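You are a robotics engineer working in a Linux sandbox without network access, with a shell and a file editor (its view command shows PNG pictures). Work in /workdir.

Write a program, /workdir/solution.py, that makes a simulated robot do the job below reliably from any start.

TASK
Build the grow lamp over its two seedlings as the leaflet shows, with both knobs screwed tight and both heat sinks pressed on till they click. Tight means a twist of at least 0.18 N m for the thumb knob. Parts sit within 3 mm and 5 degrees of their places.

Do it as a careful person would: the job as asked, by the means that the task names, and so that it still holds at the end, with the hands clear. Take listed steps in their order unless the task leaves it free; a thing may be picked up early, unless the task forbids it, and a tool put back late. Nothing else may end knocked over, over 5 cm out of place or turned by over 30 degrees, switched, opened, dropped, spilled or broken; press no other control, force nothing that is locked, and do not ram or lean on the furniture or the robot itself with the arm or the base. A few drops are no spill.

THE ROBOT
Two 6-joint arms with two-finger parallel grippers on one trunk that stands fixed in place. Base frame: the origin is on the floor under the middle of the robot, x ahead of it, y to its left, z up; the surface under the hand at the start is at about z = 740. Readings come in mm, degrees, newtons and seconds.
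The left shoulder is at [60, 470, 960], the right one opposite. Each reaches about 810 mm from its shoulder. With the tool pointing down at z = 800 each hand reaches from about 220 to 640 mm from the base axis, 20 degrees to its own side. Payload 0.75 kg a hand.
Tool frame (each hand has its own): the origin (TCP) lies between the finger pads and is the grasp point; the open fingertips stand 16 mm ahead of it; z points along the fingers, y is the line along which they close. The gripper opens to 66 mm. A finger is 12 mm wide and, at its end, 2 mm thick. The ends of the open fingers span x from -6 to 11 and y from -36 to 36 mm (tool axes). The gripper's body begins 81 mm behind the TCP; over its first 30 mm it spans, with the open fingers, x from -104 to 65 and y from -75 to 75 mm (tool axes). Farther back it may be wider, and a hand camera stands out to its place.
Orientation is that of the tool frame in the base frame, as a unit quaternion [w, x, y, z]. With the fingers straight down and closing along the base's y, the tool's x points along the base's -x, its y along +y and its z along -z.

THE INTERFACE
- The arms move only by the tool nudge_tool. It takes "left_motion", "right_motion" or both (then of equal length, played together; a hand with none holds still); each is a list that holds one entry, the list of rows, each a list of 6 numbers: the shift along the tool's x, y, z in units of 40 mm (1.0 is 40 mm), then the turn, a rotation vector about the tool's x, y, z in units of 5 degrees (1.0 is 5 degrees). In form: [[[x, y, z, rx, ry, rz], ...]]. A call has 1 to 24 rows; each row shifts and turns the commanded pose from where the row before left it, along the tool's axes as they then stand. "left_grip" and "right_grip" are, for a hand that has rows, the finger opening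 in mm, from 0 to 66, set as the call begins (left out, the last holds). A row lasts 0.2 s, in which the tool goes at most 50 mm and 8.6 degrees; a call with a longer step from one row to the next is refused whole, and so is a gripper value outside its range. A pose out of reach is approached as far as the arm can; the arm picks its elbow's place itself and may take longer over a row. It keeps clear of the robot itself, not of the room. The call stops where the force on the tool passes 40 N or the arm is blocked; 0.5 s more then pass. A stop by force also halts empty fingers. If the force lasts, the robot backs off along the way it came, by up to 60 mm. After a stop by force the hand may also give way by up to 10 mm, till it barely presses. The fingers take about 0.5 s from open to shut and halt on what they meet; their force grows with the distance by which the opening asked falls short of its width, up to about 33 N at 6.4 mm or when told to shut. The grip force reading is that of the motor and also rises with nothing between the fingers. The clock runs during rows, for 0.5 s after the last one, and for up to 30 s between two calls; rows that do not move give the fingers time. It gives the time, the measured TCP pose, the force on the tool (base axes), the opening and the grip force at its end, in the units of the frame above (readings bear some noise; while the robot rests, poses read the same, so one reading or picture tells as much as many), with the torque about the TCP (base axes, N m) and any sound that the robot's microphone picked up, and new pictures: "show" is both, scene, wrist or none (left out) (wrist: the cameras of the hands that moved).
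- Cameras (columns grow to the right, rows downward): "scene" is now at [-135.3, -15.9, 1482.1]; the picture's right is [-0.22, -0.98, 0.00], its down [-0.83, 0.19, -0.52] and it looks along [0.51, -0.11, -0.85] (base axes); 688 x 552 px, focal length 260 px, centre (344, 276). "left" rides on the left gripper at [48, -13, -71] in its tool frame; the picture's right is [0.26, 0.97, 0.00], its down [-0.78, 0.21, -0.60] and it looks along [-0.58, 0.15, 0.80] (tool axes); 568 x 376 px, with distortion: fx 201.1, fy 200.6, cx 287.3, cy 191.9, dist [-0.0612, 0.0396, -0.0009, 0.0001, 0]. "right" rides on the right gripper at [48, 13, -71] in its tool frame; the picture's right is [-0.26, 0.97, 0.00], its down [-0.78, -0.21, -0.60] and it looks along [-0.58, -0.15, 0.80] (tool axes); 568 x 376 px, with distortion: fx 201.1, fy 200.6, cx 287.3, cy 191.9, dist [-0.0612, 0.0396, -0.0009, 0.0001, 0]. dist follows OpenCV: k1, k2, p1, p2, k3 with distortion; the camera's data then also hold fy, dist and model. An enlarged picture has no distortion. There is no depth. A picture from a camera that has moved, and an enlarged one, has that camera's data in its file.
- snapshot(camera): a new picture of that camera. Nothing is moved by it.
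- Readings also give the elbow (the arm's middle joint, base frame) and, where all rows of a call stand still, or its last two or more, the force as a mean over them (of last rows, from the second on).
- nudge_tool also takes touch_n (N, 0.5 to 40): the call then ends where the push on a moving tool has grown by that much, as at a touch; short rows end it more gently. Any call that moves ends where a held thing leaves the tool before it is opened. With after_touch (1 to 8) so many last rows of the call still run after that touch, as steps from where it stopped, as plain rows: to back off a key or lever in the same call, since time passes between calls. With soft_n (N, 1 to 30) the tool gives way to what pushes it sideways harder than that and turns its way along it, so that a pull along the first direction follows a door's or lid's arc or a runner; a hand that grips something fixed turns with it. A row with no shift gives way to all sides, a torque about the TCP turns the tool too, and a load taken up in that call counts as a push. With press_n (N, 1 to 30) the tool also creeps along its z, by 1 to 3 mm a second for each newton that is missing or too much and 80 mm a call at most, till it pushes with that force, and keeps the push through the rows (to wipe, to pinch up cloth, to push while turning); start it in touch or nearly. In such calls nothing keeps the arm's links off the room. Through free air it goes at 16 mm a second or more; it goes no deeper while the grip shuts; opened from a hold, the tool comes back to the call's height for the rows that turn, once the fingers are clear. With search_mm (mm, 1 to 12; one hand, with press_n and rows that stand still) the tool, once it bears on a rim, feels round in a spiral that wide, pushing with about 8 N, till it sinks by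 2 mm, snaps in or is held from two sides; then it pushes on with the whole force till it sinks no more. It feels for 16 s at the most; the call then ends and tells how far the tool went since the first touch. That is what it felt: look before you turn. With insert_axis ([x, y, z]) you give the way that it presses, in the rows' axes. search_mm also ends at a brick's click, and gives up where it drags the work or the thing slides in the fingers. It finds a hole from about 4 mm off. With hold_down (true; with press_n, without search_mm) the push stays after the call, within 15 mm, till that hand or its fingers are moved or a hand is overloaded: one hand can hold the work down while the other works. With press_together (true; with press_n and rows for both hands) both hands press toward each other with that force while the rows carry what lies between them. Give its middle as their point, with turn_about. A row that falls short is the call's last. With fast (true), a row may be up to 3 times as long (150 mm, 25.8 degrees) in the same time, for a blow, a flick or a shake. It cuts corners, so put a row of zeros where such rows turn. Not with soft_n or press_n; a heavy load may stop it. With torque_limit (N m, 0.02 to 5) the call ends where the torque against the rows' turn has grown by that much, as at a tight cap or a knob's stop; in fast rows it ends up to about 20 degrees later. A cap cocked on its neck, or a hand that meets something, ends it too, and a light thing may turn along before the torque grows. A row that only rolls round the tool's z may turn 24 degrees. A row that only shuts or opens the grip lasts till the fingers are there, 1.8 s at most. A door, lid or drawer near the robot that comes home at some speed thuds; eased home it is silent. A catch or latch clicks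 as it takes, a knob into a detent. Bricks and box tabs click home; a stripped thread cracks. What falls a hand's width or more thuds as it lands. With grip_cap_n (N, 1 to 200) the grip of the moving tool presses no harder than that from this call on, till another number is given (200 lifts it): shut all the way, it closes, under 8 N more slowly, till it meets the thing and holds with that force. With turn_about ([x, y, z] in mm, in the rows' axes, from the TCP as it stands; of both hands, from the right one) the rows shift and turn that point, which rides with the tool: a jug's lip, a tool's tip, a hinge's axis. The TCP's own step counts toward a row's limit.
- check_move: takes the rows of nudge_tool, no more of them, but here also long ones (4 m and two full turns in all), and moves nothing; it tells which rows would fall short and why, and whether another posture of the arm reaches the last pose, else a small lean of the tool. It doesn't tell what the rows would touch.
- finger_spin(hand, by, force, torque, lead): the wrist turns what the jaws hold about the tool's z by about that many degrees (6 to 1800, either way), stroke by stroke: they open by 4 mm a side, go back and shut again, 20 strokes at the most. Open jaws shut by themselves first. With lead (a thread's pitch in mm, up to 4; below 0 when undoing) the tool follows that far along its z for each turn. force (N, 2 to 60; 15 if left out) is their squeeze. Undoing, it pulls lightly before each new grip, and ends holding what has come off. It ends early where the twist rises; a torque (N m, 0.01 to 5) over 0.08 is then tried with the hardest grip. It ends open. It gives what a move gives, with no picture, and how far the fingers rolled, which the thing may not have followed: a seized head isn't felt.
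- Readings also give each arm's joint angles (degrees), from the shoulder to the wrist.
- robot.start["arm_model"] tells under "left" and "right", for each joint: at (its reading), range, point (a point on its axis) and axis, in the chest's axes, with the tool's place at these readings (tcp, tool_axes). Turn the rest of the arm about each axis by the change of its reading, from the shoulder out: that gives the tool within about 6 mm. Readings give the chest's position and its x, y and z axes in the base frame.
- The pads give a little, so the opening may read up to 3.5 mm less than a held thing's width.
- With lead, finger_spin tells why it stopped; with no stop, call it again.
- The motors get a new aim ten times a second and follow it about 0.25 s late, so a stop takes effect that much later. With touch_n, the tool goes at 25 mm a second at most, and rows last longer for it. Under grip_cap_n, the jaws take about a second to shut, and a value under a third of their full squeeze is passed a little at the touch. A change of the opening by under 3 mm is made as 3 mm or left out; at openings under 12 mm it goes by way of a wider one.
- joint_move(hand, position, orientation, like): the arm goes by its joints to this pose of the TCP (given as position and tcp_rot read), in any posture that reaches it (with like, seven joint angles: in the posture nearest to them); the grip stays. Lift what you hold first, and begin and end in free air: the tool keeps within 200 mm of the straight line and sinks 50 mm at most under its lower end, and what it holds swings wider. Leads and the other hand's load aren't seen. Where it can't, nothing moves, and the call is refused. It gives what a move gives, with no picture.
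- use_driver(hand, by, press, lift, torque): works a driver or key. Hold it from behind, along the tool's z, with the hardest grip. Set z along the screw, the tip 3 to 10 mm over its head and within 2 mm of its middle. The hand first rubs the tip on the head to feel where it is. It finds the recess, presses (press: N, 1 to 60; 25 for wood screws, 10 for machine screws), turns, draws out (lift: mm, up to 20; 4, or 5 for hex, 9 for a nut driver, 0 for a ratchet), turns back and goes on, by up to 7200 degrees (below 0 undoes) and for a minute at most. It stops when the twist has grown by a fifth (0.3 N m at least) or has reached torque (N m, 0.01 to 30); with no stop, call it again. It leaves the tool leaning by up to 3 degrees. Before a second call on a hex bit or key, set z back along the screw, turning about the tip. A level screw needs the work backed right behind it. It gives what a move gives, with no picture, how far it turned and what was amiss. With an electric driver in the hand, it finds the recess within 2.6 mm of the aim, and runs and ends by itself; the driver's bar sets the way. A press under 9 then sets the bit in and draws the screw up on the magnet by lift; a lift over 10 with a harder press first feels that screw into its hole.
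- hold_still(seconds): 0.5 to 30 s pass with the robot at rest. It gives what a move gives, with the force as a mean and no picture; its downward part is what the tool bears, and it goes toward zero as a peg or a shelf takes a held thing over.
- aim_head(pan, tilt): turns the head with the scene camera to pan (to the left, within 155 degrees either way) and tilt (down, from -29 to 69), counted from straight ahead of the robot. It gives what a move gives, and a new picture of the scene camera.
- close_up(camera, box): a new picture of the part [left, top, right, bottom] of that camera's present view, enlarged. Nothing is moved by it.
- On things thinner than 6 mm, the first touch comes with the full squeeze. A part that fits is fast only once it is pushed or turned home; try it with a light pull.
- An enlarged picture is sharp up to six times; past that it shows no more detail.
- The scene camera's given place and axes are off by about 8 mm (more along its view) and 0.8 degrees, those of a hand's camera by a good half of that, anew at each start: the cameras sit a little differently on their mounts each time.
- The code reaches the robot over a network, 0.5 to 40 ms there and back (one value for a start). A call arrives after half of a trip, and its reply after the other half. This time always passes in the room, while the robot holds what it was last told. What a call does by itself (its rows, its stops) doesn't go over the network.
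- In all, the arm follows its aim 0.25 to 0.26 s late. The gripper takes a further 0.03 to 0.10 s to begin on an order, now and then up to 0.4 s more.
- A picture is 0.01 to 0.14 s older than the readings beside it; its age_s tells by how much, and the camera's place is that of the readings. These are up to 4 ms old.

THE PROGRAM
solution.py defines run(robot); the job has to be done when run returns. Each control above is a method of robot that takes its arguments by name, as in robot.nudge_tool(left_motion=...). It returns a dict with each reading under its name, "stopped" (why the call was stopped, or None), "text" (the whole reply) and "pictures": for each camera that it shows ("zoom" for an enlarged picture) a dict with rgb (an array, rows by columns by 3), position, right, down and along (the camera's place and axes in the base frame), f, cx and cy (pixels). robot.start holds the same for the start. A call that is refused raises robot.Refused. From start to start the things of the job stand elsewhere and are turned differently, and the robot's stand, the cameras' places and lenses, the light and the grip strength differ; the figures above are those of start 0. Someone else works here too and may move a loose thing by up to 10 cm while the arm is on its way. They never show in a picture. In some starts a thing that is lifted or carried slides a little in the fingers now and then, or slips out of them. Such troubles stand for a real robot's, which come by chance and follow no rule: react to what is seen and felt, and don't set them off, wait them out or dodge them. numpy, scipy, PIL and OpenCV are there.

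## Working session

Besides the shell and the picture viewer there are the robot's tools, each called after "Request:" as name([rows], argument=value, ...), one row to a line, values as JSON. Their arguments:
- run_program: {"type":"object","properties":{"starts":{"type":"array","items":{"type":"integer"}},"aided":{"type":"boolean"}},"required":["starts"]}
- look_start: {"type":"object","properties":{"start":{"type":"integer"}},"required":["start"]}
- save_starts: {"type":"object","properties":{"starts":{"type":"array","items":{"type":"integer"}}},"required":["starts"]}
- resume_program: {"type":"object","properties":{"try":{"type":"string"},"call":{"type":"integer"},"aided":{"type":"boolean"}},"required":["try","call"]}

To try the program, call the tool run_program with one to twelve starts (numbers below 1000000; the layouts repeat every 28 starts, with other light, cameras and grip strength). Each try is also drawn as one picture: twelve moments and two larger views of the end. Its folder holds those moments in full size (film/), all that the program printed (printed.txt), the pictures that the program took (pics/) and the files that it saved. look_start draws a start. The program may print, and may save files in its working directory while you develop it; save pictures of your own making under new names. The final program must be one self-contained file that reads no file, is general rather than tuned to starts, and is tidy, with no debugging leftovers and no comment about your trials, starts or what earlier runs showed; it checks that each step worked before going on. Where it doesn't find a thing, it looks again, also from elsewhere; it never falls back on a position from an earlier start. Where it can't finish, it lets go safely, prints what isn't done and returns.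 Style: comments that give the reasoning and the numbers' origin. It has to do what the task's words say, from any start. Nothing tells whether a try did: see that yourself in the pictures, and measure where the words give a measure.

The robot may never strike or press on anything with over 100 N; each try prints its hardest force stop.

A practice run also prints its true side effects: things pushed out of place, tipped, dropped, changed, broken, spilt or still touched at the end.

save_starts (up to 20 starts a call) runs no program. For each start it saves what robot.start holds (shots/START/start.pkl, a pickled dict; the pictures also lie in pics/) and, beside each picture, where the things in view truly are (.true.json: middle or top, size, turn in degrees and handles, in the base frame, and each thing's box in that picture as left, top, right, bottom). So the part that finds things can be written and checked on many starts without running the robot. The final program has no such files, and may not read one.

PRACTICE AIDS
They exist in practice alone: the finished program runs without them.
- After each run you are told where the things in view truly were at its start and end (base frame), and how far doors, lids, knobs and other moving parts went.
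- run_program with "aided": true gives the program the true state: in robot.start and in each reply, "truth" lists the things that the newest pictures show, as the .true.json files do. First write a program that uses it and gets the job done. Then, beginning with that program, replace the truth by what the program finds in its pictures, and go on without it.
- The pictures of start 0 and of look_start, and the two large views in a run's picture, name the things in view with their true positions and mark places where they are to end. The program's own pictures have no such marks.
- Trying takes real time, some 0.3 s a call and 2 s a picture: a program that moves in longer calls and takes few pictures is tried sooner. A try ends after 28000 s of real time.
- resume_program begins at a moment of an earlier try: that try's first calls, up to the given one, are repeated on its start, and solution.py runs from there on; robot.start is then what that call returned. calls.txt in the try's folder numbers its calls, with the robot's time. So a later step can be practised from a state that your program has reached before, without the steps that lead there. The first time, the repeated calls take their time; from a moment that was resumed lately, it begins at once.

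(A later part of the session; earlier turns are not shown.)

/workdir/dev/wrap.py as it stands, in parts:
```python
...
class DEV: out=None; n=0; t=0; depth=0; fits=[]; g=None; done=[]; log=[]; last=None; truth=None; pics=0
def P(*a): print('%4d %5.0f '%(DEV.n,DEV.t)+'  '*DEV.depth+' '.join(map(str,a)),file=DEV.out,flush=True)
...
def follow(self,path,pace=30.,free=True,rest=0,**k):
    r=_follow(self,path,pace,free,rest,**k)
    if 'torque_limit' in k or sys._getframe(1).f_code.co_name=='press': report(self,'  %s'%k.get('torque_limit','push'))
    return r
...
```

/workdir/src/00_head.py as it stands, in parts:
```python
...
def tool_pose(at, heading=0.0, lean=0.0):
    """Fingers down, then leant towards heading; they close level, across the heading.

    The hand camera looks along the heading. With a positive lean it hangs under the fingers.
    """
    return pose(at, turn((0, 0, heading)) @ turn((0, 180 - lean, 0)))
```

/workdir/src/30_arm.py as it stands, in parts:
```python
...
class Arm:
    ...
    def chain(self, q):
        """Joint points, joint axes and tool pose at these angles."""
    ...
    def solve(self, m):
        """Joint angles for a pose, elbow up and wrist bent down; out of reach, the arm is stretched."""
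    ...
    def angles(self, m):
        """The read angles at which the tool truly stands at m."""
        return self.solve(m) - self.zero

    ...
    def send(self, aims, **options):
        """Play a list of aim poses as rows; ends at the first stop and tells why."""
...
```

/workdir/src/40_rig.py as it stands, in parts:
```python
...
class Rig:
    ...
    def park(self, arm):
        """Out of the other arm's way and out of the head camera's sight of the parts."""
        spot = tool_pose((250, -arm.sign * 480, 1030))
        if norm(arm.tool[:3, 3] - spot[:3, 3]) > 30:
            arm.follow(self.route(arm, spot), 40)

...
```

```bash
cd /workdir && cat src/60_job.py dev/wrap.py build.sh
```

```text
# ---------------------------------------------------------------- the job

PITCH = 1.2  # of the studs' thread (mm a turn)
# A knob runs free with under 0.05 N m. It must reach 0.18; from 0.4 on it would turn the lamp on the table.
SNUG, TIGHT = 0.15, 0.27


class Builder(Handler):
    """Builds the lamp in the leaflet's order."""

    def screw(self, arm, place, grip):
        """Turn the held knob down its stud, stroke by stroke; tells whether it came tight."""
        knob, tool = arm.load, arm.tool
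        span = self.strokes(arm, place.pose, self.grips(arm, KNOB, place.pose, self.ground(), place.clear + 20))[grip]
        axis, turned, arm.load = apply(tool, arm.hold[:3, 3]), 0, None
        pads = apply(inv(tool), (*axis[:2], tool[2, 3] - 9))
        upright_hand = grip[1] == 0  # then only the last joint turns, and it may go fast

        def stroke(start, end):
            """The hand at these angles of a stroke. It follows the thread, and presses till that has caught."""
            drops = np.minimum(PITCH * (turned + np.linspace(0, max(end - start, 0), 28)) / 360, KNOB.thread)
            return [raised(swivel(axis, -angle) @ tool, -drop - 2 * (turned < 300))
                    for angle, drop in zip(np.linspace(start, end, 28), drops)]

        def twist(end, force, pace, limit):
            """Grip, turn from the stroke's start, let go and come back; gives the angle turned and any stop."""
            nonlocal turned
            self.shut(arm, KNOB, force)
            stop = arm.follow([arm.angles(m) for m in stroke(0, end)], pace, free=False, torque_limit=limit)
            reached = wrap(yaw_of(tool) - yaw_of(arm.tool) - end / 2) + end / 2
            turned += reached
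            arm.grip(42)
            arm.follow([arm.angles(m) for m in stroke(reached, 0)], 110 if upright_hand else 35, fast=upright_hand)
            arm.settle(stroke(0, 0)[0], pads, 1.0, 2, 1.5, 3, 2)
            return stop

        while turned < 2 * 360 * KNOB.thread / PITCH:
            if twist(span, 20, 40, SNUG) and twist(45, 26, 7, TIGHT):
                knob.pose = place.pose
                return True
        return False

    def press(self, arm, place, grip):
        """Push the held heat sink straight down, harder and harder; tells whether it clicked."""
        seat, point = arm.tool, arm.hold[:3, 3] + arm.hold[:3, :3] @ (0, 0, 17)
        for _ in range(3):
            before, drift = arm.q, np.zeros(3)
            for force in range(12, 52, 4):
                if "click" in self.heard:
                    return True
                # The joints are springs of unlike stiffness; each is led by just what it bears under an upright force.
                joints, axes, here = arm.chain(arm.q + arm.zero)
                torques = np.cross(axes, apply(here, point) - joints) @ UP * -force / 1000
                miss = apply(here, point) - apply(seat, point)
                drift = (drift - 0.5 * miss) * (1, 1, 0) + miss * UP
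                after = arm.angles(shifted(seat, drift)) + np.degrees(torques / STIFFNESS)
                if arm.follow(np.linspace(before, after, 3)[1:], None, free=False):
                    break
                before = after
        return "click" in self.heard

    def carry(self, thing, arm, grip, place, end, fasten=None):
        """Take the thing to a place, and fasten it there if it needs that; tells whether it is there."""
        if not self.pick(arm, thing, grip):
            return False
        self.heard = ""
        self.put(arm, place, end)
        fast = not fasten or fasten(arm, place, end)
        self.let_go(arm, thing.kind)
        if not self.sits(arm, thing, place):
            return False
        if not fast:
            self.doubts.append(f"a {thing.kind.name} is in its place but not fast")
        return True

    def set_aside(self, thing, taboo=np.zeros((0, 3))):
        starts = {arm: self.grips(arm, thing.kind, thing.pose, self.ground(thing)) for arm in self.arms}
        cost, *move = self.plan_aside(thing, starts, taboo)
        if cost < np.inf:
            self.carry(thing, *move)
        return cost < np.inf

    def drag(self, bar, arm, tools):
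        """Pull the bar along with the shut fingers in one of its big holes, then find it anew."""
        planned = bar.pose
        arm.opening = 0.0
        if not self.approach(arm, bar, tools[0]) or span_of(planned, bar.pose) > 8:
            return
        first, last = (shifted(m, (bar.pose - planned)[:3, 3] * (1, 1, 0)) for m in (tools[0], tools[-1]))
        self.reach_down(arm, BAR, first)
        arm.line(last, 8, free=False)
        arm.line(between(last, first, 1 / len(tools)), 8, free=False)
        arm.line(raised(arm.tool, BAR.hover), 10, free=False)
        self.forget(bar)
        self.survey(last[:3, 3])

    def make_room(self, things, coming=(), gone=()):
        """Do the next thing that brings one of these parts within reach: set a neighbour aside, or drag it."""
        cost, *way = cheapest((*self.plan_room(thing, coming, gone), thing) for thing in things)
        if cost < np.inf:
            aside, taboo, drag, thing = way
            if not aside:
                return self.drag(thing, *drag)
            if any(self.set_aside(other, taboo) for other in sorted(aside, key=lambda other: -other.kind.height)):
                return None
        raise Trouble(f"no grip reaches the {things[0].kind.name}")

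    def open_up(self):
        """Fetch one part out that the standing lamp would shut in; tells whether none is left."""
        lamp, posts = self.lamp(), self.loose(POST)
        for bar in self.loose(BAR):
            if self.ease(BAR, bar.pose, self.ground(bar, *posts, coming=lamp[:2])) == np.inf:
                self.make_room([bar], lamp[:2], posts)
                return False
        for thing in self.loose(KNOB, SHADE, MODULE, SINK):
            now, later = (self.ease(thing.kind, thing.pose, self.ground(thing, coming=coming)) for coming in ((), lamp))
            if later > max(4.5, now + 1.5) and self.set_aside(thing):
                return False
        return True

    def fit_one(self, kind, place, fasten=None):
        """Make the next move that gets a part of this kind into the place; gives the part once it is there."""
        if not self.loose(kind):
            raise Trouble(f"no loose {kind.name} is to be seen")
        cost, *move = cheapest((*self.plan(thing, place), thing) for thing in self.loose(kind))
        if cost == np.inf:
            return self.make_room(self.loose(kind))
        arm, grip, target, end, thing = move
        if self.carry(thing, arm, grip, target, end, fasten if target is place else None) and target is place:
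            thing.fitted = True
            return thing
        return None

    def recover(self):
        """After a mishap: get clear, see where everything stands, and set down what is still held."""
        self.call("hold_still", seconds=1)
        near = None
        for arm in self.arms:
            if arm.lost_load():
                near = arm.load.at
                self.things.remove(arm.load)
                arm.load = None
            if not arm.load and 3 < arm.gap < 60:
                arm.grip(min(66, arm.gap + 12))
            if arm.slack(raised(arm.tool, 40)) > -2:
                arm.line(raised(arm.tool, 40), 10, free=False)
        self.survey(near)
        for arm in self.arms:
            if thing := arm.load:
                cost, *move = self.plan_aside(thing, {arm: {arm.clasp: 0}})
                if cost == np.inf:
                    raise Trouble(f"there is no room to set the {thing.kind.name} down")
                self.put(arm, *move[2:])
                self.let_go(arm, thing.kind)

    def persist(self, step, *arguments):
        """Repeat a step till it gives a result; a mishap is put right and the step taken up again."""
        mishaps, upset = 0, False
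        for _ in range(25):
            try:
                if upset:
                    self.recover()
                    upset = False
                if result := step(*arguments):
                    return result
            except Trouble as trouble:
                mishaps, upset = mishaps + 1, True
                if mishaps > 4:
                    raise
                print("Mishap:", trouble)
        raise Trouble("the same step is tried over and over")

    def mount(self, kind, place, fasten=None):
        return self.persist(self.fit_one, kind, place, fasten)

    def build(self):
        sides = (1, -1)
        saucer = self.mount(SAUCER, Place(self.base, (0, 0, PLATE), 6))
        for side in sides:
            self.mount(POT, Place(saucer, (side * HOLE, 0, 2.5), 10))
        self.persist(self.open_up)
        posts = [self.mount(POST, Place(self.base, (side * STUD, 0, PLATE), 38 - PLATE)) for side in sides]
        bar = self.mount(BAR, Studs(posts))
        for post in posts:
            self.mount(KNOB, Place(post, (0, 0, SHOULDER + BAR_TOP), POST_TOP - SHOULDER - BAR_TOP), self.screw)
        shades = [self.mount(SHADE, Place(bar, (side * HOLE, 0, -12), 26)) for side in sides]
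        for shade in shades:
            self.mount(MODULE, Place(shade, (0, 0, 37), 7))
        for shade in shades:
            self.mount(SINK, Place(shade, (0, 0, 37), 7, over=11, guide=bar), self.press)

    def withdraw(self):
        """Leave the work with empty hands, well clear of it."""
        try:
            if any(arm.load for arm in self.arms):
                self.recover()
            for arm in self.arms:
                self.park(arm)
        except Trouble as trouble:
            print("Not done: getting the hands clear;", trouble)


def run(robot):
    builder = Builder(robot)
    try:
        builder.prepare()
        builder.build()
    except (Trouble, robot.Refused) as trouble:
        print("Giving up:", trouble)
    builder.withdraw()
    undone = builder.doubts + [f"{left} x {kind.name} not fitted" for kind, count in STOCK.items() if kind is not HOLDER
                               for left in [count - sum(thing.fitted for thing in builder.all(kind))] if left]
    print("Not done: " + "; ".join(undone) if undone else "The lamp is built.")


# ================================================================ development wrapper
import sys, pickle, time, base64, zlib, traceback, functools
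np.set_printoptions(precision=2, suppress=True, linewidth=220)
KINDS={k.name:k for k in (BASE,SAUCER,BAR,POST,POT,SHADE,MODULE,KNOB,SINK,HOLDER)}
NAMES={'lamp base':BASE,'pot saucer':SAUCER,'lamp bar':BAR,'square post':POST,'seedling pot':POT,'lamp shade':SHADE,'light module':MODULE,'thumb knob':KNOB,'heat sink':SINK,'post holder':HOLDER}
class DEV: out=None; n=0; t=0; depth=0; fits=[]; g=None; done=[]; log=[]; last=None; truth=None; pics=0
def P(*a): print('%4d %5.0f '%(DEV.n,DEV.t)+'  '*DEV.depth+' '.join(map(str,a)),file=DEV.out,flush=True)
def v6(m): return np.r_[m[:3,3],turn_of(m[:3,:3])]
def kname(shape): return next((k.name for k in KINDS.values() if k.shape is shape),'?')
def brief(x):
    if isinstance(x,Arm): return x.name[0].upper()
    if isinstance(x,Thing): return '%s%s'%(x.kind.name,x.at.round().astype(int))
    if isinstance(x,Kind): return x.name
    if isinstance(x,Place): return ('place' if x.carrier else 'spot')+str(x.pose[:3,3].round().astype(int))
    if isinstance(x,np.ndarray) and x.shape==(4,4): return str(x[:3,3].round(1))
    if isinstance(x,(tuple,list)): return '('+','.join(map(brief,x))+')'
    if isinstance(x,float): return '%.2f'%x
    return str(x)
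def traced(cls,name,inline=False):
    f=getattr(cls,name)
    @functools.wraps(f)
    def w(self,*a,**k):
        if not inline: P(name,*map(brief,a))
        DEV.depth+=1
        try: r=f(self,*a,**k)
        except Trouble as e:
            if not hasattr(e,'told'): e.told=1; P('TROUBLE',e)
            raise
        finally: DEV.depth-=1
        if inline: P(name,*map(brief,a),'->',brief(r))
        elif r is False: P('-> False')
        return r
    setattr(cls,name,w)
_call=Rig.call
def call(self,name,**k):
    DEV.n+=1; r=_call(self,name,**k)
    if 'time' in r: DEV.t=r['time']
    if 'left_position' in r: DEV.last=r
    DEV.log.append((name,k,{a:b for a,b in r.items() if a not in('pictures','truth')},[(a.q.copy(),a.aim) for a in self.arms]))
    extra=[l for l in r.get('text','').split('\n') if re.search('sound|reach|left the',l) and 'none' not in l.lower()]
    if r.get('stopped') or extra: P('!!',name,r.get('stopped'),extra)
    return r
Rig.call=call
_fit=fit
def fit(views,shape,start,freedom,spans=(2.5,1.5,1.,.7),others=(),prior=None,frame=np.eye(4)):
    r=_fit(views,shape,start,freedom,spans,others,prior,frame); ref=getattr(DEV,'ref',None); ref=start if ref is None else ref
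    i=len(DEV.fits); v=views[0]
    if hasattr(v,'tool'):
        P('fit#%d %s %.2f'%(i,kname(shape),r[1]),r[0][:3,3],'yaw %.1f tilt %.1f'%(yaw_of(r[0]),tilt_of(r[0])),'d',v6(inv(ref@frame)@r[0]@frame).round(1))
        DEV.fits.append(dict(n=DEV.n,png=cv2.imencode('.png',v.rgb)[1],blocked=cv2.imencode('.png',v.blocked)[1],f=v.f,middle=v.middle,camera=v.camera,tool=v.tool,kind=kname(shape),ref=ref,start=start,args=getattr(DEV,'args',None),freedom=freedom,others=[(kname(s),m) for s,m in others],frame=frame,result=r))
    return r
_locate=locate
def locate(views,shape,m,extent,*a,**k):
    DEV.ref=m; DEV.args=extent
    try: return _locate(views,shape,m,extent,*a,**k)
    finally: DEV.ref=DEV.args=None
_line,_settle,_grip=Arm.line,Arm.settle,Arm.grip
def line(self,goal,*a,**k):
    r=_line(self,goal,*a,**k); p=self.hold[:3,3] if self.load else np.zeros(3)
    if VERBOSE: P('line z%.1f'%goal[2,3],'err',apply(self.tool,p)-apply(goal,p),turn_of(self.tool[:3,:3]@goal[:3,:3].T),'F',DEV.last[self.name+'_force'],self.gap)
    return r
def settle(self,goal,point=(0,0,0),*a,**k):
    n=DEV.n; r=_settle(self,goal,point,*a,**k)
    if VERBOSE: P('settle %d'%(DEV.n-n),'err',apply(self.tool,point)-apply(goal,point),turn_of(self.tool[:3,:3]@goal[:3,:3].T))
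    return r
def grip(self,*a,**k):
    r=_grip(self,*a,**k)
    if VERBOSE: P('grip',a,r,DEV.last[self.name+'_finger_force'])
    return r
Arm.line,Arm.settle,Arm.grip=line,settle,grip
_stir=Builder.stir
def stir(self,arm,goal,radius,*a):
    n=DEV.n; _stir(self,arm,goal,radius,*a); p=arm.hold[:3,3]
    if VERBOSE: P('stir %.1f'%radius,'err',apply(arm.tool,p)-apply(goal,p),turn_of(arm.tool[:3,:3]@goal[:3,:3].T),'F',DEV.last[arm.name+'_force'])
Builder.stir=stir
for n_ in TRACED:
    if hasattr(Builder,n_): traced(Builder,n_)
for n_ in ('plan','sits'): traced(Builder,n_,True)
def state(g):
    return dict(n=DEV.n,things=[{**t.__dict__,'kind':t.kind.name} for t in g.things],done=list(DEV.done),
        rig={k:v for k,v in g.__dict__.items() if k not in('robot','arms','things','base') and not callable(v)},
        arms=[{**{k:v for k,v in a.__dict__.items() if k!='rig'},'lens':{**a.lens,'rgb':0*a.lens['rgb']},'load':g.things.index(a.load) if a.load else None} for a in g.arms])
def checkpoint(g,tag):
    open('cp_%s.bin'%tag,'wb').write(zlib.compress(pickle.dumps(state(g)))); P('CHECKPOINT',tag,'call',DEV.n)
def restore(robot,s):
    g=Builder.__new__(Builder); g.robot=robot; g.__dict__.update(s['rig']); g.things=[]; g.arms=[]
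    for d in s['things']:
        t=Thing.__new__(Thing); t.__dict__.update(d); t.kind=KINDS[d['kind']]; g.things.append(t)
    for d in s['arms']:
        a=Arm.__new__(Arm); a.__dict__.update(d); a.rig=g; a.load=None if d['load'] is None else g.things[d['load']]; g.arms.append(a)
    g.base=g.all(BASE)[0]; DEV.n=s['n']; DEV.replay=list(s['done']); DEV.done=list(s['done']); DEV.last=robot.start
    return g
_mount=Builder.mount
def mount(self,kind,*a,**k):
    if getattr(DEV,'replay',None): return self.things[DEV.replay.pop(0)]
    if len(DEV.done)>=STOP_AFTER: raise StopIteration
    t=_mount(self,kind,*a,**k); DEV.done.append(self.things.index(t)); checkpoint(self,len(DEV.done)); return t
Builder.mount=mount
def true_of(name,at):
    T=[t for t in DEV.last.get('truth') or [] if name in t['name']]
    t=min(T,key=lambda t:norm(np.array(t['centre'][:2])-at[:2]),default=None)
    return t and (t['centre'],t['yaw'],t['tilt'])
def report(a,tag):
    r=DEV.last; P(tag,'tool',a.tool[:3,3],'yaw %.1f'%yaw_of(a.tool),'gap',a.gap,r[a.name+'_finger_force'],'F',r[a.name+'_force'],'T',r[a.name+'_torque'])
def said(r): P('TEXT',[l for l in r['text'].split('\n') if not re.match(r'(left|right|chest|head|time|truth)',l)])
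def true_things(g):
    r=g.call('snapshot',camera='scene'); return r.get('truth') or []
def run(robot):
    DEV.out=open('out.txt','w'); DEV.n=0; DEV.fits=[]; DEV.done=[]; DEV.log=[]; DEV.depth=0; DEV.replay=None; t0=time.process_time()
    try:
        if STATE: g=restore(robot,pickle.loads(zlib.decompress(base64.b64decode(STATE))))
        else:
            g=Builder(robot); begin(g); checkpoint(g,0)
        DEV.g=g; experiment(g)
    except StopIteration: pass
    except Exception as e:
        P('END',traceback.format_exc() if not isinstance(e,Trouble) else e); print('FAILED',repr(e))
    finally:
        P('cpu %.0f'%(time.process_time()-t0)); pickle.dump(DEV.fits,open('fits.pkl','wb')); pickle.dump(DEV.log,open('log.pkl','wb')); DEV.out.close()
def begin(g):
    g.prepare(); P('base',v6(g.base.pose))
    for a in g.arms: P(a.name,a.zero,v6(a.mount@inv(a.nominal_mount)))
    cv2.imwrite('clutter.png',np.dstack([g.clutter-TABLE,g.ground().tops-TABLE,60*g.table]).clip(0,255).astype(np.uint8)[::-1,::-1])
_take=Builder.take_stock
def take_stock(self,outlook):
    old=list(self.things); _take(self,outlook); DEV.pics+=1; v=outlook.view
    pickle.dump(dict(rgb=cv2.imencode('.png',v.rgb)[1],blocked=cv2.imencode('.png',v.blocked)[1],f=v.f,middle=v.middle,camera=v.camera,things=[(t.kind.name,t.pose,t.fitted,t in old) for t in self.things]),open('stock_%d.pkl'%DEV.pics,'wb'))
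    P('stock#%d'%DEV.pics,'gone',brief([t for t in old if t not in self.things]),'new',brief([t for t in self.things if t not in old]),'missing',brief(self.missing()))
Builder.take_stock=take_stock
_sits=Builder.sits
def sits(self,arm,thing,place):
    r=_sits(self,arm,thing,place); miss=inv(place.pose)@thing.pose
    P('  miss',miss[:3,3],'tilt %.1f'%tilt_of(miss),'true',true_of(next(k for k,v in NAMES.items() if v is thing.kind),thing.at)); return r
Builder.sits=sits
_follow=Arm.follow
def follow(self,path,pace=30.,free=True,rest=0,**k):
    r=_follow(self,path,pace,free,rest,**k)
    if 'torque_limit' in k or sys._getframe(1).f_code.co_name=='press': report(self,'  %s'%k.get('torque_limit','push'))
    return r
Arm.follow=follow
def experiment(g):
    try: g.build()
    finally: g.withdraw(); P('doubts',g.doubts); print('doubts',g.doubts,'fitted',sum(t.fitted for t in g.things))
#!/bin/bash
# build.sh [final] | [-s checkpoint.bin] [-n stop_after] [-q] [extra.py]
cd /workdir
if [ "$1" = final ]; then cat src/*.py > solution.py; exit; fi
S=""; N=99; V=True; X=""
while [ $# -gt 0 ]; do case $1 in -s) S=$(base64 -w0 $2); python3 -c "import pickle,zlib;print('resume at call',pickle.loads(zlib.decompress(open('$2','rb').read()))['n'])"; shift;; -n) N=$2; shift;; -q) V=False;; *) X=$1;; esac; shift; done
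{ cat src/*.py; echo; echo "STATE='$S'; STOP_AFTER=$N; VERBOSE=$V; TRACED='mount pick put lower let_go calibrate screw press drag make_room set_aside open_up recover survey find_lamp move_lamp forget'.split()"; cat dev/wrap.py $X; } > solution.py
python3 -c "exec(open('solution.py').read())"
```

```bash
cd /workdir; ls runs runs/019_start0 | head -80; ls dev
```

```text
runs:
002_start1
004_start0
005_start0
006_start0
006_start28
007_start0
008_start0
009_start1
009_start2
010_start0
011_start0
012_start0
013_start0
014_start0
015_start0
016_start0
017_start0
018_start112
018_start113
018_start114
018_start115
018_start116
018_start117
018_start118
018_start119
018_start120
018_start121
018_start122
018_start123
019_start0
019_start2
019_start3
019_start5

runs/019_start0:
calls.txt
clutter.png
cp_0.bin
cp_1.bin
cp_10.bin
cp_11.bin
cp_12.bin
cp_13.bin
cp_2.bin
cp_3.bin
cp_4.bin
cp_5.bin
cp_6.bin
cp_7.bin
cp_8.bin
cp_9.bin
film
film.png
fits.pkl
log.pkl
out.txt
pics
printed.txt
solution.py
stock_1.pkl
stock_10.pkl
stock_11.pkl
stock_12.pkl
stock_13.pkl
stock_14.pkl
stock_15.pkl
stock_16.pkl
stock_17.pkl
stock_18.pkl
stock_19.pkl
stock_2.pkl
stock_20.pkl
stock_21.pkl
stock_22.pkl
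stock_23.pkl
stock_24.pkl
stock_25.pkl
stock_26.pkl
stock_27.pkl
an3.py
an5.py
an6.py
an7.py
base.py
d1.py
d2.py
d3.py
d4.py
d5.py
d6.py
data.py
e1.py
e2.py
e3.py
e4.py
e5.py
e6.py
f1.py
geo1.py
geo2.py
joints.py
k1.py
kin0.py
lag.py
lib0.py
poses1.pkl
rect.py
s1.py
sheet.py
show.py
sid.py
sid2.py
src_v1
stub.py
sv.py
t1.py
t2.py
t3.py
t4.py
vis0.py
wrap.py
x_knob.py
x_probe.py
```

View /workdir/start0/pics/000_scene.png

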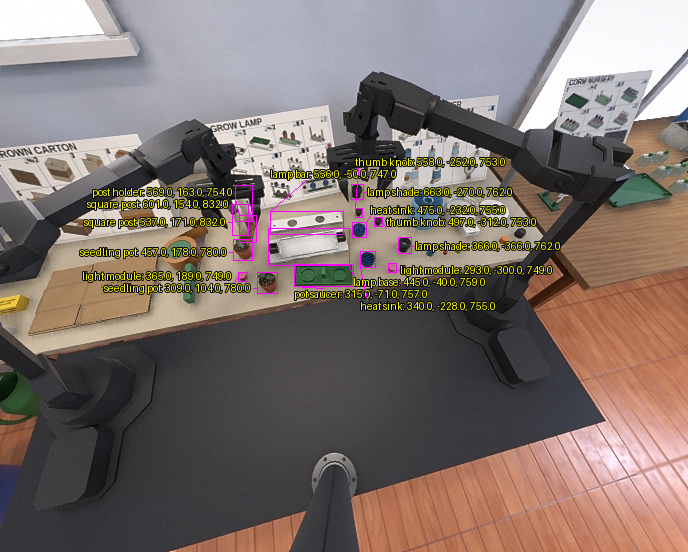

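```bash
cd /workdir && cat dev/sid.py dev/sid2.py; grep -n "" runs/019_start0/out.txt | sed -n 60,150p | cut -c1-170
```

```text
exec(open('/workdir/dev/base.py').read()); exec(src('15','40'))
np.set_printoptions(precision=2,suppress=True,linewidth=220)
def calls(run):
    """per nudge: arm, aim joint rows, q before, q after, times, options"""
    L=pickle.load(open(ROOT+'runs/%s/log.pkl'%run,'rb')); n0=int(run.split('start')[1]); g=Rig(Fake(n0 if n0<40 else 0)); out=[]; t=0
    for i,(n,k,r,st) in enumerate(L):
        t0=t; t=r.get('time',t)
        if n!='nudge_tool' or i==0: continue
        j=0 if 'right_motion' in k else 1; a=g.arms[j]; aim=st[j][1]; rows=[a.solve(aim)]
        for row in k[a.name+'_motion'][0]:
            aim=aim@pose(40*np.array(row[:3]),5*np.array(row[3:])); rows.append(a.solve(aim))
        out.append(dict(i=i+1,arm=a,j=j,rows=np.array(rows),q0=L[i-1][3][j][0],q=st[j][0],t0=t0,t=t,stop=r['stopped'],gap=r[a.name+'_finger_gap'],F=r[a.name+'_force'],k={x:y for x,y in k.items() if 'motion' not in x},raw=np.delete(r[a.name+'_joint angles'],2)))
    return out
def plot(series,name='a',W=500,H=330,cols=3):
    S=np.full((-(-len(series)//cols)*H,cols*W,3),255,np.uint8)
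    for n,(title,x,y,c) in enumerate(series):
        im=S[n//cols*H:n//cols*H+H,n%cols*W:n%cols*W+W]; x,y=np.array(x),np.array(y)
        x0,x1=x.min(),x.max(); y0,y1=np.percentile(y,[1,99]); y0,y1=y0-.1*(y1-y0),y1+.1*(y1-y0)
        for a,b,k in zip(x,y,c): cv2.circle(im,(int(10+(a-x0)/(x1-x0)*(W-20)),int(H-10-(b-y0)/(y1-y0)*(H-30))),2,[(200,0,0),(0,0,220),(0,150,0),(0,160,220),(150,0,150),(90,90,90)][k],-1)
        cv2.putText(im,'%s x %.2f..%.2f y %.2f..%.2f'%(title,x0,x1,y0,y1),(5,14),0,.45,(0,0,0)); cv2.rectangle(im,(0,0),(W-1,H-1),(0,0,0))
    cv2.imwrite(ROOT+'pics/%s.png'%name,S)
if __name__=='__main__':
    C=[c for c in calls(sys.argv[1]) if not c['stop'] and 'torque_limit' not in c['k']]; ser=[]
    for jn in range(6):
        X=[];Y=[];K=[]
        for c in C:
            d=np.diff(c['rows'][:,jn])
            if len(d)<3 or abs(d[-1])>.7: continue
            last=d[-3:]
            if (np.abs(np.sign(last).sum())==3) and abs(c['q'][jn]-c['q0'][jn])>.3 and abs(last.sum())>.3:
                p=c['arm'].chain(c['q']); r=norm((p[0][3]-c['arm'].shoulder)[:2])
                X.append(r if jn<3 else c['q'][jn]); Y.append(c['rows'][-1,jn]-c['q'][jn]); K.append(int(last[-1]>0)+2*c['j'])
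        ser.append(('J%d'%(jn+1),X,Y,K))
    plot(ser)
exec(open('/workdir/dev/sid.py').read().split("if __name__")[0])
C=calls(sys.argv[1]); a,b=map(int,sys.argv[2:4])
f=lambda v:' '.join('%5.2f'%x for x in v)
for c in C:
    if a<=c['i']<=b:
        print(c['i'],'n%2d'%(len(c['rows'])-1),'%.1fs'%(c['t']-c['t0']),'daim',f(c['rows'][-1]-c['rows'][0]),'| last',f((c['rows'][-1]-c['rows'][-2])[:3]),'| dq',f(c['q']-c['q0']),'| lag',f(c['rows'][-1]-c['q']))
60:  54   101     line z801.0 err [-0.68 -1.68 -5.17] [-0.34  0.34 -0.18] F [-1.3, -0.5, -7.5] 10.9
61:  54   101   put R place[449 -41 755] (270,0,0)
62:  56   104     fit#43 saucer 0.69 [449.57 -40.79 771.46] yaw 89.5 tilt 0.2 d [ 0.1 -0.9 -0.3 -0.2  0.3  0.1]
63:  57   104     fit#44 base 0.77 [448.65 -41.03 740.21] yaw 89.7 tilt 0.2 d [-0.2 -0.1  0.2  0.2 -0.   0.1]
64:  57   104     lower R place[449 -41 755] [448.9 -42.  784.8]
65:  59   106       line z796.8 err [-1.56  0.05 -0.22] [-0.02  0.37 -0.2 ] F [0.5, -0.3, -1.9] 10.9
66:  62   109       settle 3 err [-0.07 -0.28 -1.26] [-0.   -0.15 -0.1 ]
67:  63   110       line z784.8 err [-0.32 -0.2   0.35] [-0.11  0.17  0.16] F [-11.6, -13.1, 2.7] 10.9
68:  64   111       line z782.8 err [0.05 0.59 2.25] [0.11 0.06 0.1 ] F [9.4, 11.0, 12.3] 10.9
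69:  64   111   let_go R saucer
70:  66   114     grip (32,) 32.0 0.0
71:  67   115     line z816.5 err [-1.19 -1.23 -3.19] [-0.43  0.41  0.05] F [-0.9, -1.5, -6.5] 32.0
72:  68   115     fit#45 saucer 0.72 [447.7  -42.   755.59] yaw 90.8 tilt 1.3 d [-0.7  0.8  0.3 -0.8 -1.3  0.9]
73:  68   115   sits R saucer[448 -42 756] place[449 -41 755] -> True
74:  68   115     miss [-0.97  0.99  0.88] tilt 1.3 true ([444.0, -40.0, 771.0], -90.0, 0)
75:  68   115 CHECKPOINT 1 call 68
76:  68   115 mount pot place[447  10 759]
77:  68   115   plan pot[461 177 740] place[447  10 759] -> (3.22,L,(300,5,0),place[447  10 759],(210,5,0))
78:  68   115   plan pot[312 103 740] place[447  10 759] -> (0.99,L,(300,5,0),place[447  10 759],(210,5,0))
79:  68   115   pick L pot[312 103 740] (300,5,0)
80:  71   125     fit#46 pot 0.75 [312.21 103.38 739.84] yaw -0.3 tilt 0.1 d [ 0.5  0.6 -0.2 -0.   0.1  0. ]
81:  72   126     line z842.3 err [0.73 0.16 0.05] [ 0.34 -0.63 -0.19] F [0.0, -1.7, 3.5] 66.0
82:  72   126     settle 0 err [0.73 0.16 2.05] [ 0.34 -0.63 -0.19]
83:  73   128     line z793.3 err [ 0.77  0.47 -0.11] [ 0.08 -0.1  -0.22] F [2.1, -1.9, 2.7] 66.0
84:  77   132     settle 4 err [-0.12  0.37  0.55] [ 0.35  0.53 -0.22]
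85:  78   134     grip (0, 15, 4) 51.5 12.5
86:  79   135     line z819.7 err [-1.15  2.58 -3.63] [ 0.48  0.26 -0.06] F [-1.3, 1.2, -5.6] 51.5
87:  79   135   put L place[447  10 759] (210,5,0)
88:  81   139     fit#47 pot 0.58 [403.23 -13.77 796.81] yaw 0.7 tilt 0.6 d [ 0.8  1.3 -0.9  0.2  0.5  0. ]
89:  81   139     fit#48 pot 0.50 [403.41 -13.32 797.1 ] yaw 0.7 tilt 0.9 d [ 1.   1.2 -0.6 -0.3  0.2 -0. ]
90:  81   139     fit#49 pot 0.51 [403.6  -13.03 797.36] yaw 0.7 tilt 1.2 d [ 1.   1.1 -0.4 -0.6  0.2  0. ]
91:  82   139     fit#50 saucer 0.67 [446.23 -41.75 755.63] yaw 89.9 tilt 1.3 d [ 0.3  0.7  0.  -0.   0.  -0.9]
92:  82   139     lower L place[446  10 759] [446.8  11.7 810. ]
93:  84   142       line z826.0 err [-0.13  1.59 -2.71] [ 0.27  0.03 -0.29] F [3.1, -4.2, 2.2] 51.5
94:  88   145       settle 4 err [-2.55  2.41 -1.7 ] [ 0.4   0.6  -0.04]
95:  89   146       line z814.0 err [ 0.39 -1.21  1.22] [-0.23 -0.11 -0.09] F [0.9, -0.3, 3.0] 51.5
96:  90   147       line z808.0 err [1.81 0.08 0.39] [-0.03 -0.37 -0.05] F [4.1, -2.8, 2.9] 51.5
97:  90   147   let_go L pot
98:  92   149     grip (66.0,) 66.0 0.1
99:  93   151     line z865.4 err [ 1.76 -1.01  5.26] [-0.53 -0.53  0.02] F [-3.5, 3.2, -4.7] 66.0
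100:  94   151     fit#51 pot 0.74 [448.95  10.32 757.33] yaw 0.0 tilt 0.7 d [ 0.5 -0.1  0.1 -0.4  0.9  0. ]
101:  94   151   sits L pot[449  10 757] place[446  10 759] -> True
102:  94   151     miss [ 0.13 -2.65 -1.83] tilt 0.7 true ([446.0, 11.0, 798.0], 63.0, 0)
103:  94   151 CHECKPOINT 2 call 94
104:  94   151 mount pot place[446 -94 757]
105:  94   151   plan pot[461 177 740] place[446 -94 757] -> (8.98,L,(225,0,0),spot[300   0 740],(300,0,0))
106:  94   151   pick L pot[461 177 740] (225,0,0)
107:  96   157     fit#52 pot 0.83 [460.54 177.66 738.98] yaw -0.3 tilt 0.1 d [-0.4  0.2 -1.  -0.1  0.1 -0. ]
108:  97   157     fit#53 post 0.86 [546.81 157.78 750.  ] yaw 45.0 tilt 0.2 d [-11.2  -6.1   0.    0.1   0.2 -30.8]
109:  97   157   -> False
110:  97   157   plan pot[461 178 739] place[446 -94 757] -> (8.36,L,(300,0,0),spot[300   0 740],(300,0,0))
111:  97   157   pick L pot[461 178 739] (300,0,0)
112:  99   164     fit#54 pot 0.79 [459.77 177.25 738.94] yaw -0.3 tilt 0.2 d [-0.8 -0.4 -0.  -0.   0.1  0. ]
113: 100   165     line z840.9 err [ 0.23 -0.53  0.54] [-0.19 -0.1   0.01] F [3.1, -1.2, 4.0] 66.0
114: 100   165     settle 0 err [ 0.23 -0.53  2.54] [-0.19 -0.1   0.01]
115: 101   167     line z791.9 err [ 0.15 -0.78 -0.09] [-0.18 -0.11 -0.02] F [1.8, -1.8, 2.9] 66.0
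116: 102   168     settle 1 err [ 0.13 -0.46  0.  ] [-0.12  0.02  0.01]
117: 103   170     grip (0, 15, 4) 51.7 12.7
118: 104   171     line z817.2 err [-0.26  1.14 -3.43] [ 0.39  0.22 -0.14] F [0.6, 0.3, -6.0] 51.7
119: 104   171   put L spot[300   0 740] (300,0,0)
120: 106   175     fit#55 pot 0.61 [301.04   1.1  752.93] yaw 0.2 tilt 0.7 d [ 1.1  1.3 -0.5 -0.   0.1  0. ]
121: 106   175     fit#56 pot 0.61 [301.02   1.1  752.94] yaw 0.2 tilt 0.7 d [ 1.1  1.3 -0.5 -0.   0.1 -0. ]
122: 106   175     fit#57 pot 0.53 [300.82   1.08 753.63] yaw 0.2 tilt 0.7 d [ 1.1  1.5  0.2  0.   0.1 -0. ]
123: 106   175     lower L spot[300   0 740] [301.8  -0.7 788.8]
124: 108   178       line z794.8 err [-0.39  0.37 -0.91] [-0.    0.07 -0.16] F [-3.8, 7.3, 1.5] 51.7
125: 111   180       settle 3 err [ 0.41  0.24 -1.22] [ 0.06 -0.19 -0.09]
126: 112   181       line z786.8 err [ 0.06 -1.09  1.49] [-0.24  0.   -0.09] F [-0.6, 0.8, 1.7] 51.7
127: 112   181   let_go L pot
128: 114   184     grip (66.0,) 65.8 0.0
129: 115   186     line z847.1 err [ 0.4   0.94 -0.68] [ 0.02 -0.08 -0.02] F [-0.3, 1.3, -5.7] 65.8
130: 116   186     fit#58 pot 0.75 [300.87  -2.16 739.79] yaw -0.1 tilt 0.4 d [ 0.7 -1.   0.4 -0.   0.2  0. ]
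131: 116   186   sits L pot[301  -2 740] spot[300   0 740] -> True
132: 116   186     miss [ 0.87 -2.16 -0.21] tilt 0.4 true ([298.0, -1.0, 780.0], -166.0, 0)
133: 116   186   plan pot[301  -2 740] place[446 -94 757] -> (0.11,R,(60,0,0),place[446 -94 757],(315,0,0))
134: 116   186   pick R pot[301  -2 740] (60,0,0)
135: 119   196     fit#59 pot 0.87 [300.71  -1.07 739.38] yaw -0.1 tilt 0.2 d [-0.2  1.1 -0.4  0.5 -0.3  0. ]
136: 120   198     line z841.4 err [-2.    0.79  0.73] [-0.09 -0.15  0.16] F [-0.9, 0.0, 3.8] 66.0
137: 121   198     settle 1 err [0.12 0.58 0.17] [ 0.12  0.04 -0.04]
138: 122   200     line z792.4 err [ 0.81 -0.38  0.21] [-0.34 -0.01 -0.06] F [0.3, -0.5, 4.0] 66.0
139: 125   203     settle 3 err [0.29 0.22 0.72] [ 0.2  -0.1   0.03]
140: 126   206     grip (0, 15, 4) 52.0 13.0
141: 127   207     line z819.7 err [-1.14 -1.9  -5.76] [-0.55  0.43 -0.07] F [-0.2, -1.2, -6.6] 52.0
142: 127   207   put R place[446 -94 757] (315,0,0)
143: 129   211     fit#60 pot 0.74 [ 497.93 -109.07  799.56] yaw -14.9 tilt 0.6 d [ 0.3 -0.8 -0.2 -0.2  0.   0. ]
144: 130   211     fit#61 saucer 0.80 [448.62 -41.75 755.34] yaw 89.2 tilt 0.8 d [ 0.1 -1.7  0.2  0.1  0.5 -0.7]
145: 130   211     lower R place[448 -94 757] [449.4 -93.3 807.9]
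146: 132   214       line z823.9 err [0.65 0.63 2.69] [ 0.17 -0.02 -0.03] F [-8.0, -8.3, 0.8] 52.0
147: 134   216       settle 2 err [ 0.01 -0.04  0.29] [-0.12  0.25 -0.02]
148: 135   217       line z811.9 err [-0.63 -0.44  1.07] [-0.01  0.1  -0.03] F [2.5, 1.6, 3.6] 52.0
149: 136   218       line z805.9 err [-1.04 -0.31  1.28] [-0.07  0.13 -0.11] F [0.5, -0.5, 4.9] 52.0
150: 136   218   let_go R pot
```

```bash
cd /workdir && python3 dev/sid2.py 019_start0 80 92; python3 dev/sid2.py 019_start0 106 126
```

```text
80 n13 3.3s daim -0.90 30.27 -58.77 -0.27 31.03  0.72 | last -0.00  0.08  0.29 | dq -0.76 28.95 -61.02 -0.34 32.66  0.86 | lag -0.04 -0.13  1.69  0.12 -1.16 -0.18
83 n 7 2.5s daim -4.80  3.62 -3.20  0.51 -0.67 -5.56 | last  0.00  0.10  0.26 | dq -4.79  3.24 -2.41  0.70 -1.16 -5.46 | lag -0.05  0.24  0.90 -0.07 -0.67 -0.28
84 n 2 0.9s daim  0.09  0.14  0.07 -0.82 -0.48 -0.04 | last  0.02  0.05  0.06 | dq -0.02  0.13  0.50 -0.61 -0.73 -0.36 | lag  0.06  0.25  0.47 -0.27 -0.43  0.04
85 n 1 0.8s daim -0.01 -0.51  0.34  0.63 -0.35  0.49 | last -0.01 -0.51  0.34 | dq -0.00  0.04  0.09  0.32 -0.14  0.20 | lag  0.05 -0.31  0.72  0.03 -0.63  0.32
86 n 1 0.7s daim  0.01 -0.27 -0.00 -0.52 -0.26 -0.07 | last  0.01 -0.27 -0.00 | dq  0.02  0.00 -0.01 -0.43  0.00 -0.03 | lag  0.04 -0.58  0.73 -0.05 -0.90  0.28
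87 n 1 0.9s daim  0.03 -0.18 -0.07  0.66 -0.23  0.12 | last  0.03 -0.18 -0.07 | dq -0.03 -0.01  0.37  0.38 -0.95  0.31 | lag  0.10 -0.75  0.29  0.22 -0.18  0.10
88 n 1 0.7s daim -0.03 -1.79  0.34 -0.07  0.72 -0.52 | last -0.03 -1.79  0.34 | dq -0.00  0.01 -0.17  0.07  1.23 -0.28 | lag  0.07 -2.55  0.80  0.08 -0.69 -0.14
89 n 3 1.1s daim  0.18  3.23  0.42 -0.48 -1.82  0.43 | last  0.01  0.18  0.07 | dq  0.07  0.57  0.08 -0.13 -1.60  0.01 | lag  0.18  0.10  1.14 -0.27 -0.91  0.29
90 n 3 1.2s daim -0.13  0.37  0.42  0.00 -0.79 -0.01 | last -0.03  0.12  0.17 | dq -0.05  0.36  0.60 -0.33 -0.98  0.02 | lag  0.10  0.11  0.96  0.06 -0.72  0.25
91 n 1 0.7s daim -0.03 -0.56 -0.14 -0.17 -0.15 -0.12 | last -0.03 -0.56 -0.14 | dq -0.04  0.01  0.05  0.01 -0.08 -0.02 | lag  0.11 -0.45  0.77 -0.13 -0.79  0.15
92 n 2 1.1s daim  0.00  0.00  0.00  0.00  0.00  0.00 | last  0.00  0.00  0.00 | dq -0.02  0.01  0.33 -0.01 -0.56 -0.03 | lag  0.13 -0.46  0.44 -0.12 -0.24  0.18
107 n 3 1.5s daim -0.43  0.42 -0.35  1.01 -0.40 -0.94 | last  0.00  0.15  0.71 | dq -0.19  0.17  0.07  0.74 -0.61 -0.50 | lag -0.08  0.60  0.23  0.39 -0.28 -0.49
108 n 2 0.9s daim  0.11  0.53 -0.56 -0.38 -0.36 -0.15 | last  0.02  0.22 -0.05 | dq  0.00  0.58  0.04  0.03 -0.48 -0.38 | lag  0.03  0.56 -0.36 -0.03 -0.16 -0.26
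109 n 1 0.8s daim  0.00  0.22  0.19  0.12 -0.34  0.43 | last  0.00  0.22  0.19 | dq -0.01  0.08 -0.02 -0.02 -0.53 -0.02 | lag  0.04  0.69 -0.15  0.11  0.03  0.19
110 n 1 0.8s daim -0.00  0.13  0.08  0.02  0.63  0.11 | last -0.00  0.13  0.08 | dq -0.02  0.40 -0.04 -0.12  0.67  0.19 | lag  0.05  0.42 -0.04  0.25 -0.01  0.10
111 n 2 0.9s daim  0.18 -2.51  0.02 -0.10 -0.74 -0.06 | last  0.02 -0.09  0.00 | dq  0.08 -0.13  0.06 -0.16 -0.57  0.08 | lag  0.16 -1.96 -0.07  0.31 -0.19 -0.04
112 n 2 0.9s daim -0.27  2.75  0.19  0.31 -0.41 -0.25 | last -0.10  0.18  0.05 | dq -0.05  0.27 -0.05  0.34 -0.40 -0.20 | lag -0.07  0.51  0.17  0.28 -0.20 -0.09
113 n 1 0.7s daim  0.04 -0.60 -0.08  0.04  0.07 -0.08 | last  0.04 -0.60 -0.08 | dq -0.03 -0.00  0.03  0.07 -0.06 -0.08 | lag  0.00 -0.08  0.07  0.25 -0.07 -0.09
114 n 2 2.0s daim  0.00  0.00  0.00 -0.00 -0.00  0.00 | last  0.00  0.00  0.00 | dq -0.02  0.00  0.01  0.22 -0.01 -0.01 | lag  0.02 -0.08  0.06  0.03 -0.06 -0.08
115 n 8 2.1s daim -0.02 -6.92 -2.91  0.14  7.87  0.16 | last  0.00 -0.17 -0.14 | dq -0.06 -5.17 -2.20 -0.10  7.34 -0.02 | lag  0.05 -1.83 -0.66  0.26  0.46  0.10
117 n21 5.2s daim -65.94 -73.31 58.99 -0.42 16.13 -6.07 | last -0.37 -0.40  0.33 | dq -67.23 -74.91 58.61  0.80 16.01 -7.36 | lag  1.35 -0.23 -0.28 -0.95  0.58  1.39
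118 n23 5.1s daim 66.63 75.85 -58.15 -0.54 -15.88  6.99 | last  0.00  0.18  0.16 | dq 67.63 75.46 -58.89 -1.73 -15.21  7.88 | lag  0.18  0.55  0.29  0.33 -0.32  0.06
120 n 3 1.2s daim -0.71  0.67  0.04  1.21 -0.94 -0.92 | last -0.13  0.15  0.01 | dq -0.28  0.58  0.05  0.78 -0.91 -0.51 | lag -0.25  0.64  0.28  0.77 -0.35 -0.35
121 n 2 1.0s daim -0.17  0.25 -0.16 -0.13 -0.19  0.11 | last -0.09  0.10  0.00 | dq -0.32  0.28 -0.01  0.29 -0.38 -0.22 | lag -0.10  0.61  0.13  0.35 -0.16 -0.02
122 n 7 1.9s daim  0.13  4.06  2.19 -0.16 -6.04 -0.09 | last  0.00  0.22  0.07 | dq -0.02  4.25  1.62 -0.28 -5.47  0.12 | lag  0.04  0.42  0.71  0.47 -0.73 -0.22
123 n 2 0.9s daim -0.03 -0.27  0.44  0.53 -0.83 -0.19 | last  0.00 -0.00  0.33 | dq  0.03  0.04  0.31  0.50 -0.80 -0.09 | lag -0.02  0.11  0.84  0.50 -0.76 -0.32
124 n 2 0.9s daim  0.03 -0.23  0.37 -0.69 -0.41  0.07 | last  0.00 -0.00  0.19 | dq -0.01 -0.02  0.89 -0.46 -0.99 -0.20 | lag  0.03 -0.11  0.32  0.27 -0.18 -0.05
125 n 1 0.7s daim -0.01 -0.18 -1.08  0.60  0.73  0.17 | last -0.01 -0.18 -1.08 | dq  0.00  0.01 -0.53  0.15  0.56  0.13 | lag  0.01 -0.30 -0.23  0.72 -0.01 -0.01
126 n 4 2.6s daim -0.00  0.00  0.00  0.00  0.00 -0.00 | last -0.00  0.00  0.00 | dq  0.01  0.03 -0.19  0.38  0.06  0.06 | lag -0.00 -0.33 -0.04  0.34 -0.07 -0.06
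```

```bash
cd /workdir && cat > dev/x_id.py <<'EOF'
def begin(g): pass
def checkpoint(g,tag): pass
def experiment(g):
    a=g.arms[0]; g.park(g.arms[1])
    f=lambda v:' '.join('%5.2f'%x for x in v)
    m=tool_pose((440,-90,1000),45,0)
    a.follow([a.angles(m)],30)
    base=a.solve(a.aim); cur=base.copy()
    def go(q,tag):
        a.send([a.chain(q)[2]]); P(tag,'aim',f(q-base),'| q',f(a.q-base),'| lag',f(q-a.q),'| raw',f(np.delete(DEV.last['right_joint angles'],2)-base),'|',DEV.last['right_position'])
    for j,step,n in ((2,.1,16),(4,.1,14),(1,.2,16),(0,.06,10)):
        for s in [1]*n+[-1]*(2*n)+[1]*n:
            cur[j]+=s*step; go(cur,'J%d'%(j+1))
EOF
./build.sh dev/x_id.py
```

```text
(no output)
```

Request:
run_program(starts=[0])

```text
start 0: the program ran to its end; ended at 172 s after 226 calls; force stops 0; side effects: none; picture: runs/020_start0/film.png
truly, at the start (base frame, mm): lamp base middle [445.0, -40.0, 759.0], turned -90.0 degrees; pot saucer middle [315.0, -71.0, 757.0], turned -102.0 degrees; lamp bar middle [556.0, -50.0, 747.0], turned -91.0 degrees; square post middle [537.0, 171.0, 832.0], turned -104.0 degrees; seedling pot middle [309.0, 104.0, 780.0], turned 62.0 degrees; lamp shade middle [663.0, -270.0, 762.0], turned -71.0 degrees; light module middle [365.0, 189.0, 749.0], turned 5.0 degrees; square post middle [601.0, 154.0, 832.0], turned -104.0 degrees; seedling pot middle [457.0, 178.0, 780.0], turned -167.0 degrees; lamp shade middle [366.0, -366.0, 762.0], turned 135.0 degrees; light module middle [293.0, -300.0, 749.0], turned 141.0 degrees; thumb knob middle [497.0, -312.0, 753.0], turned 81.0 degrees; heat sink middle [475.0, -232.0, 755.0], turned -110.0 degrees; thumb knob middle [558.0, -252.0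, 753.0], turned 113.0 degrees; heat sink middle [340.0, -228.0, 755.0], turned 150.0 degrees; post holder middle [569.0, 163.0, 754.0], turned -104.0 degrees
truly, at the end (base frame, mm): lamp base middle [445.0, -40.0, 759.0], turned -90.0 degrees; pot saucer middle [315.0, -71.0, 757.0], turned -102.0 degrees; lamp bar middle [556.0, -50.0, 747.0], turned -91.0 degrees; square post middle [537.0, 171.0, 832.0], turned -104.0 degrees; seedling pot middle [309.0, 104.0, 780.0], turned 62.0 degrees; lamp shade middle [663.0, -270.0, 762.0], turned -71.0 degrees; light module middle [365.0, 189.0, 749.0], turned 5.0 degrees; square post middle [601.0, 154.0, 832.0], turned -104.0 degrees; seedling pot middle [457.0, 178.0, 780.0], turned -167.0 degrees; lamp shade middle [366.0, -366.0, 762.0], turned 135.0 degrees; light module middle [293.0, -300.0, 749.0], turned 141.0 degrees; thumb knob middle [497.0, -312.0, 753.0], turned 81.0 degrees; heat sink middle [475.0, -232.0, 755.0], turned -110.0 degrees; thumb knob middle [558.0, -252.0, 753.0], turned 113.0 degrees; heat sink middle [340.0, -228.0, 755.0], turned 150.0 degrees; brown carton right bottom flap middle [335.0, 530.0, 744.0], turned to -0.0 degrees (shut 90.0, open 0.0)
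truly, parts that move: brown carton right bottom flap turns from 90 (shut) to 0 (open) degrees: -0 at the start, -0 to -0 on the way, -0 at the end
```

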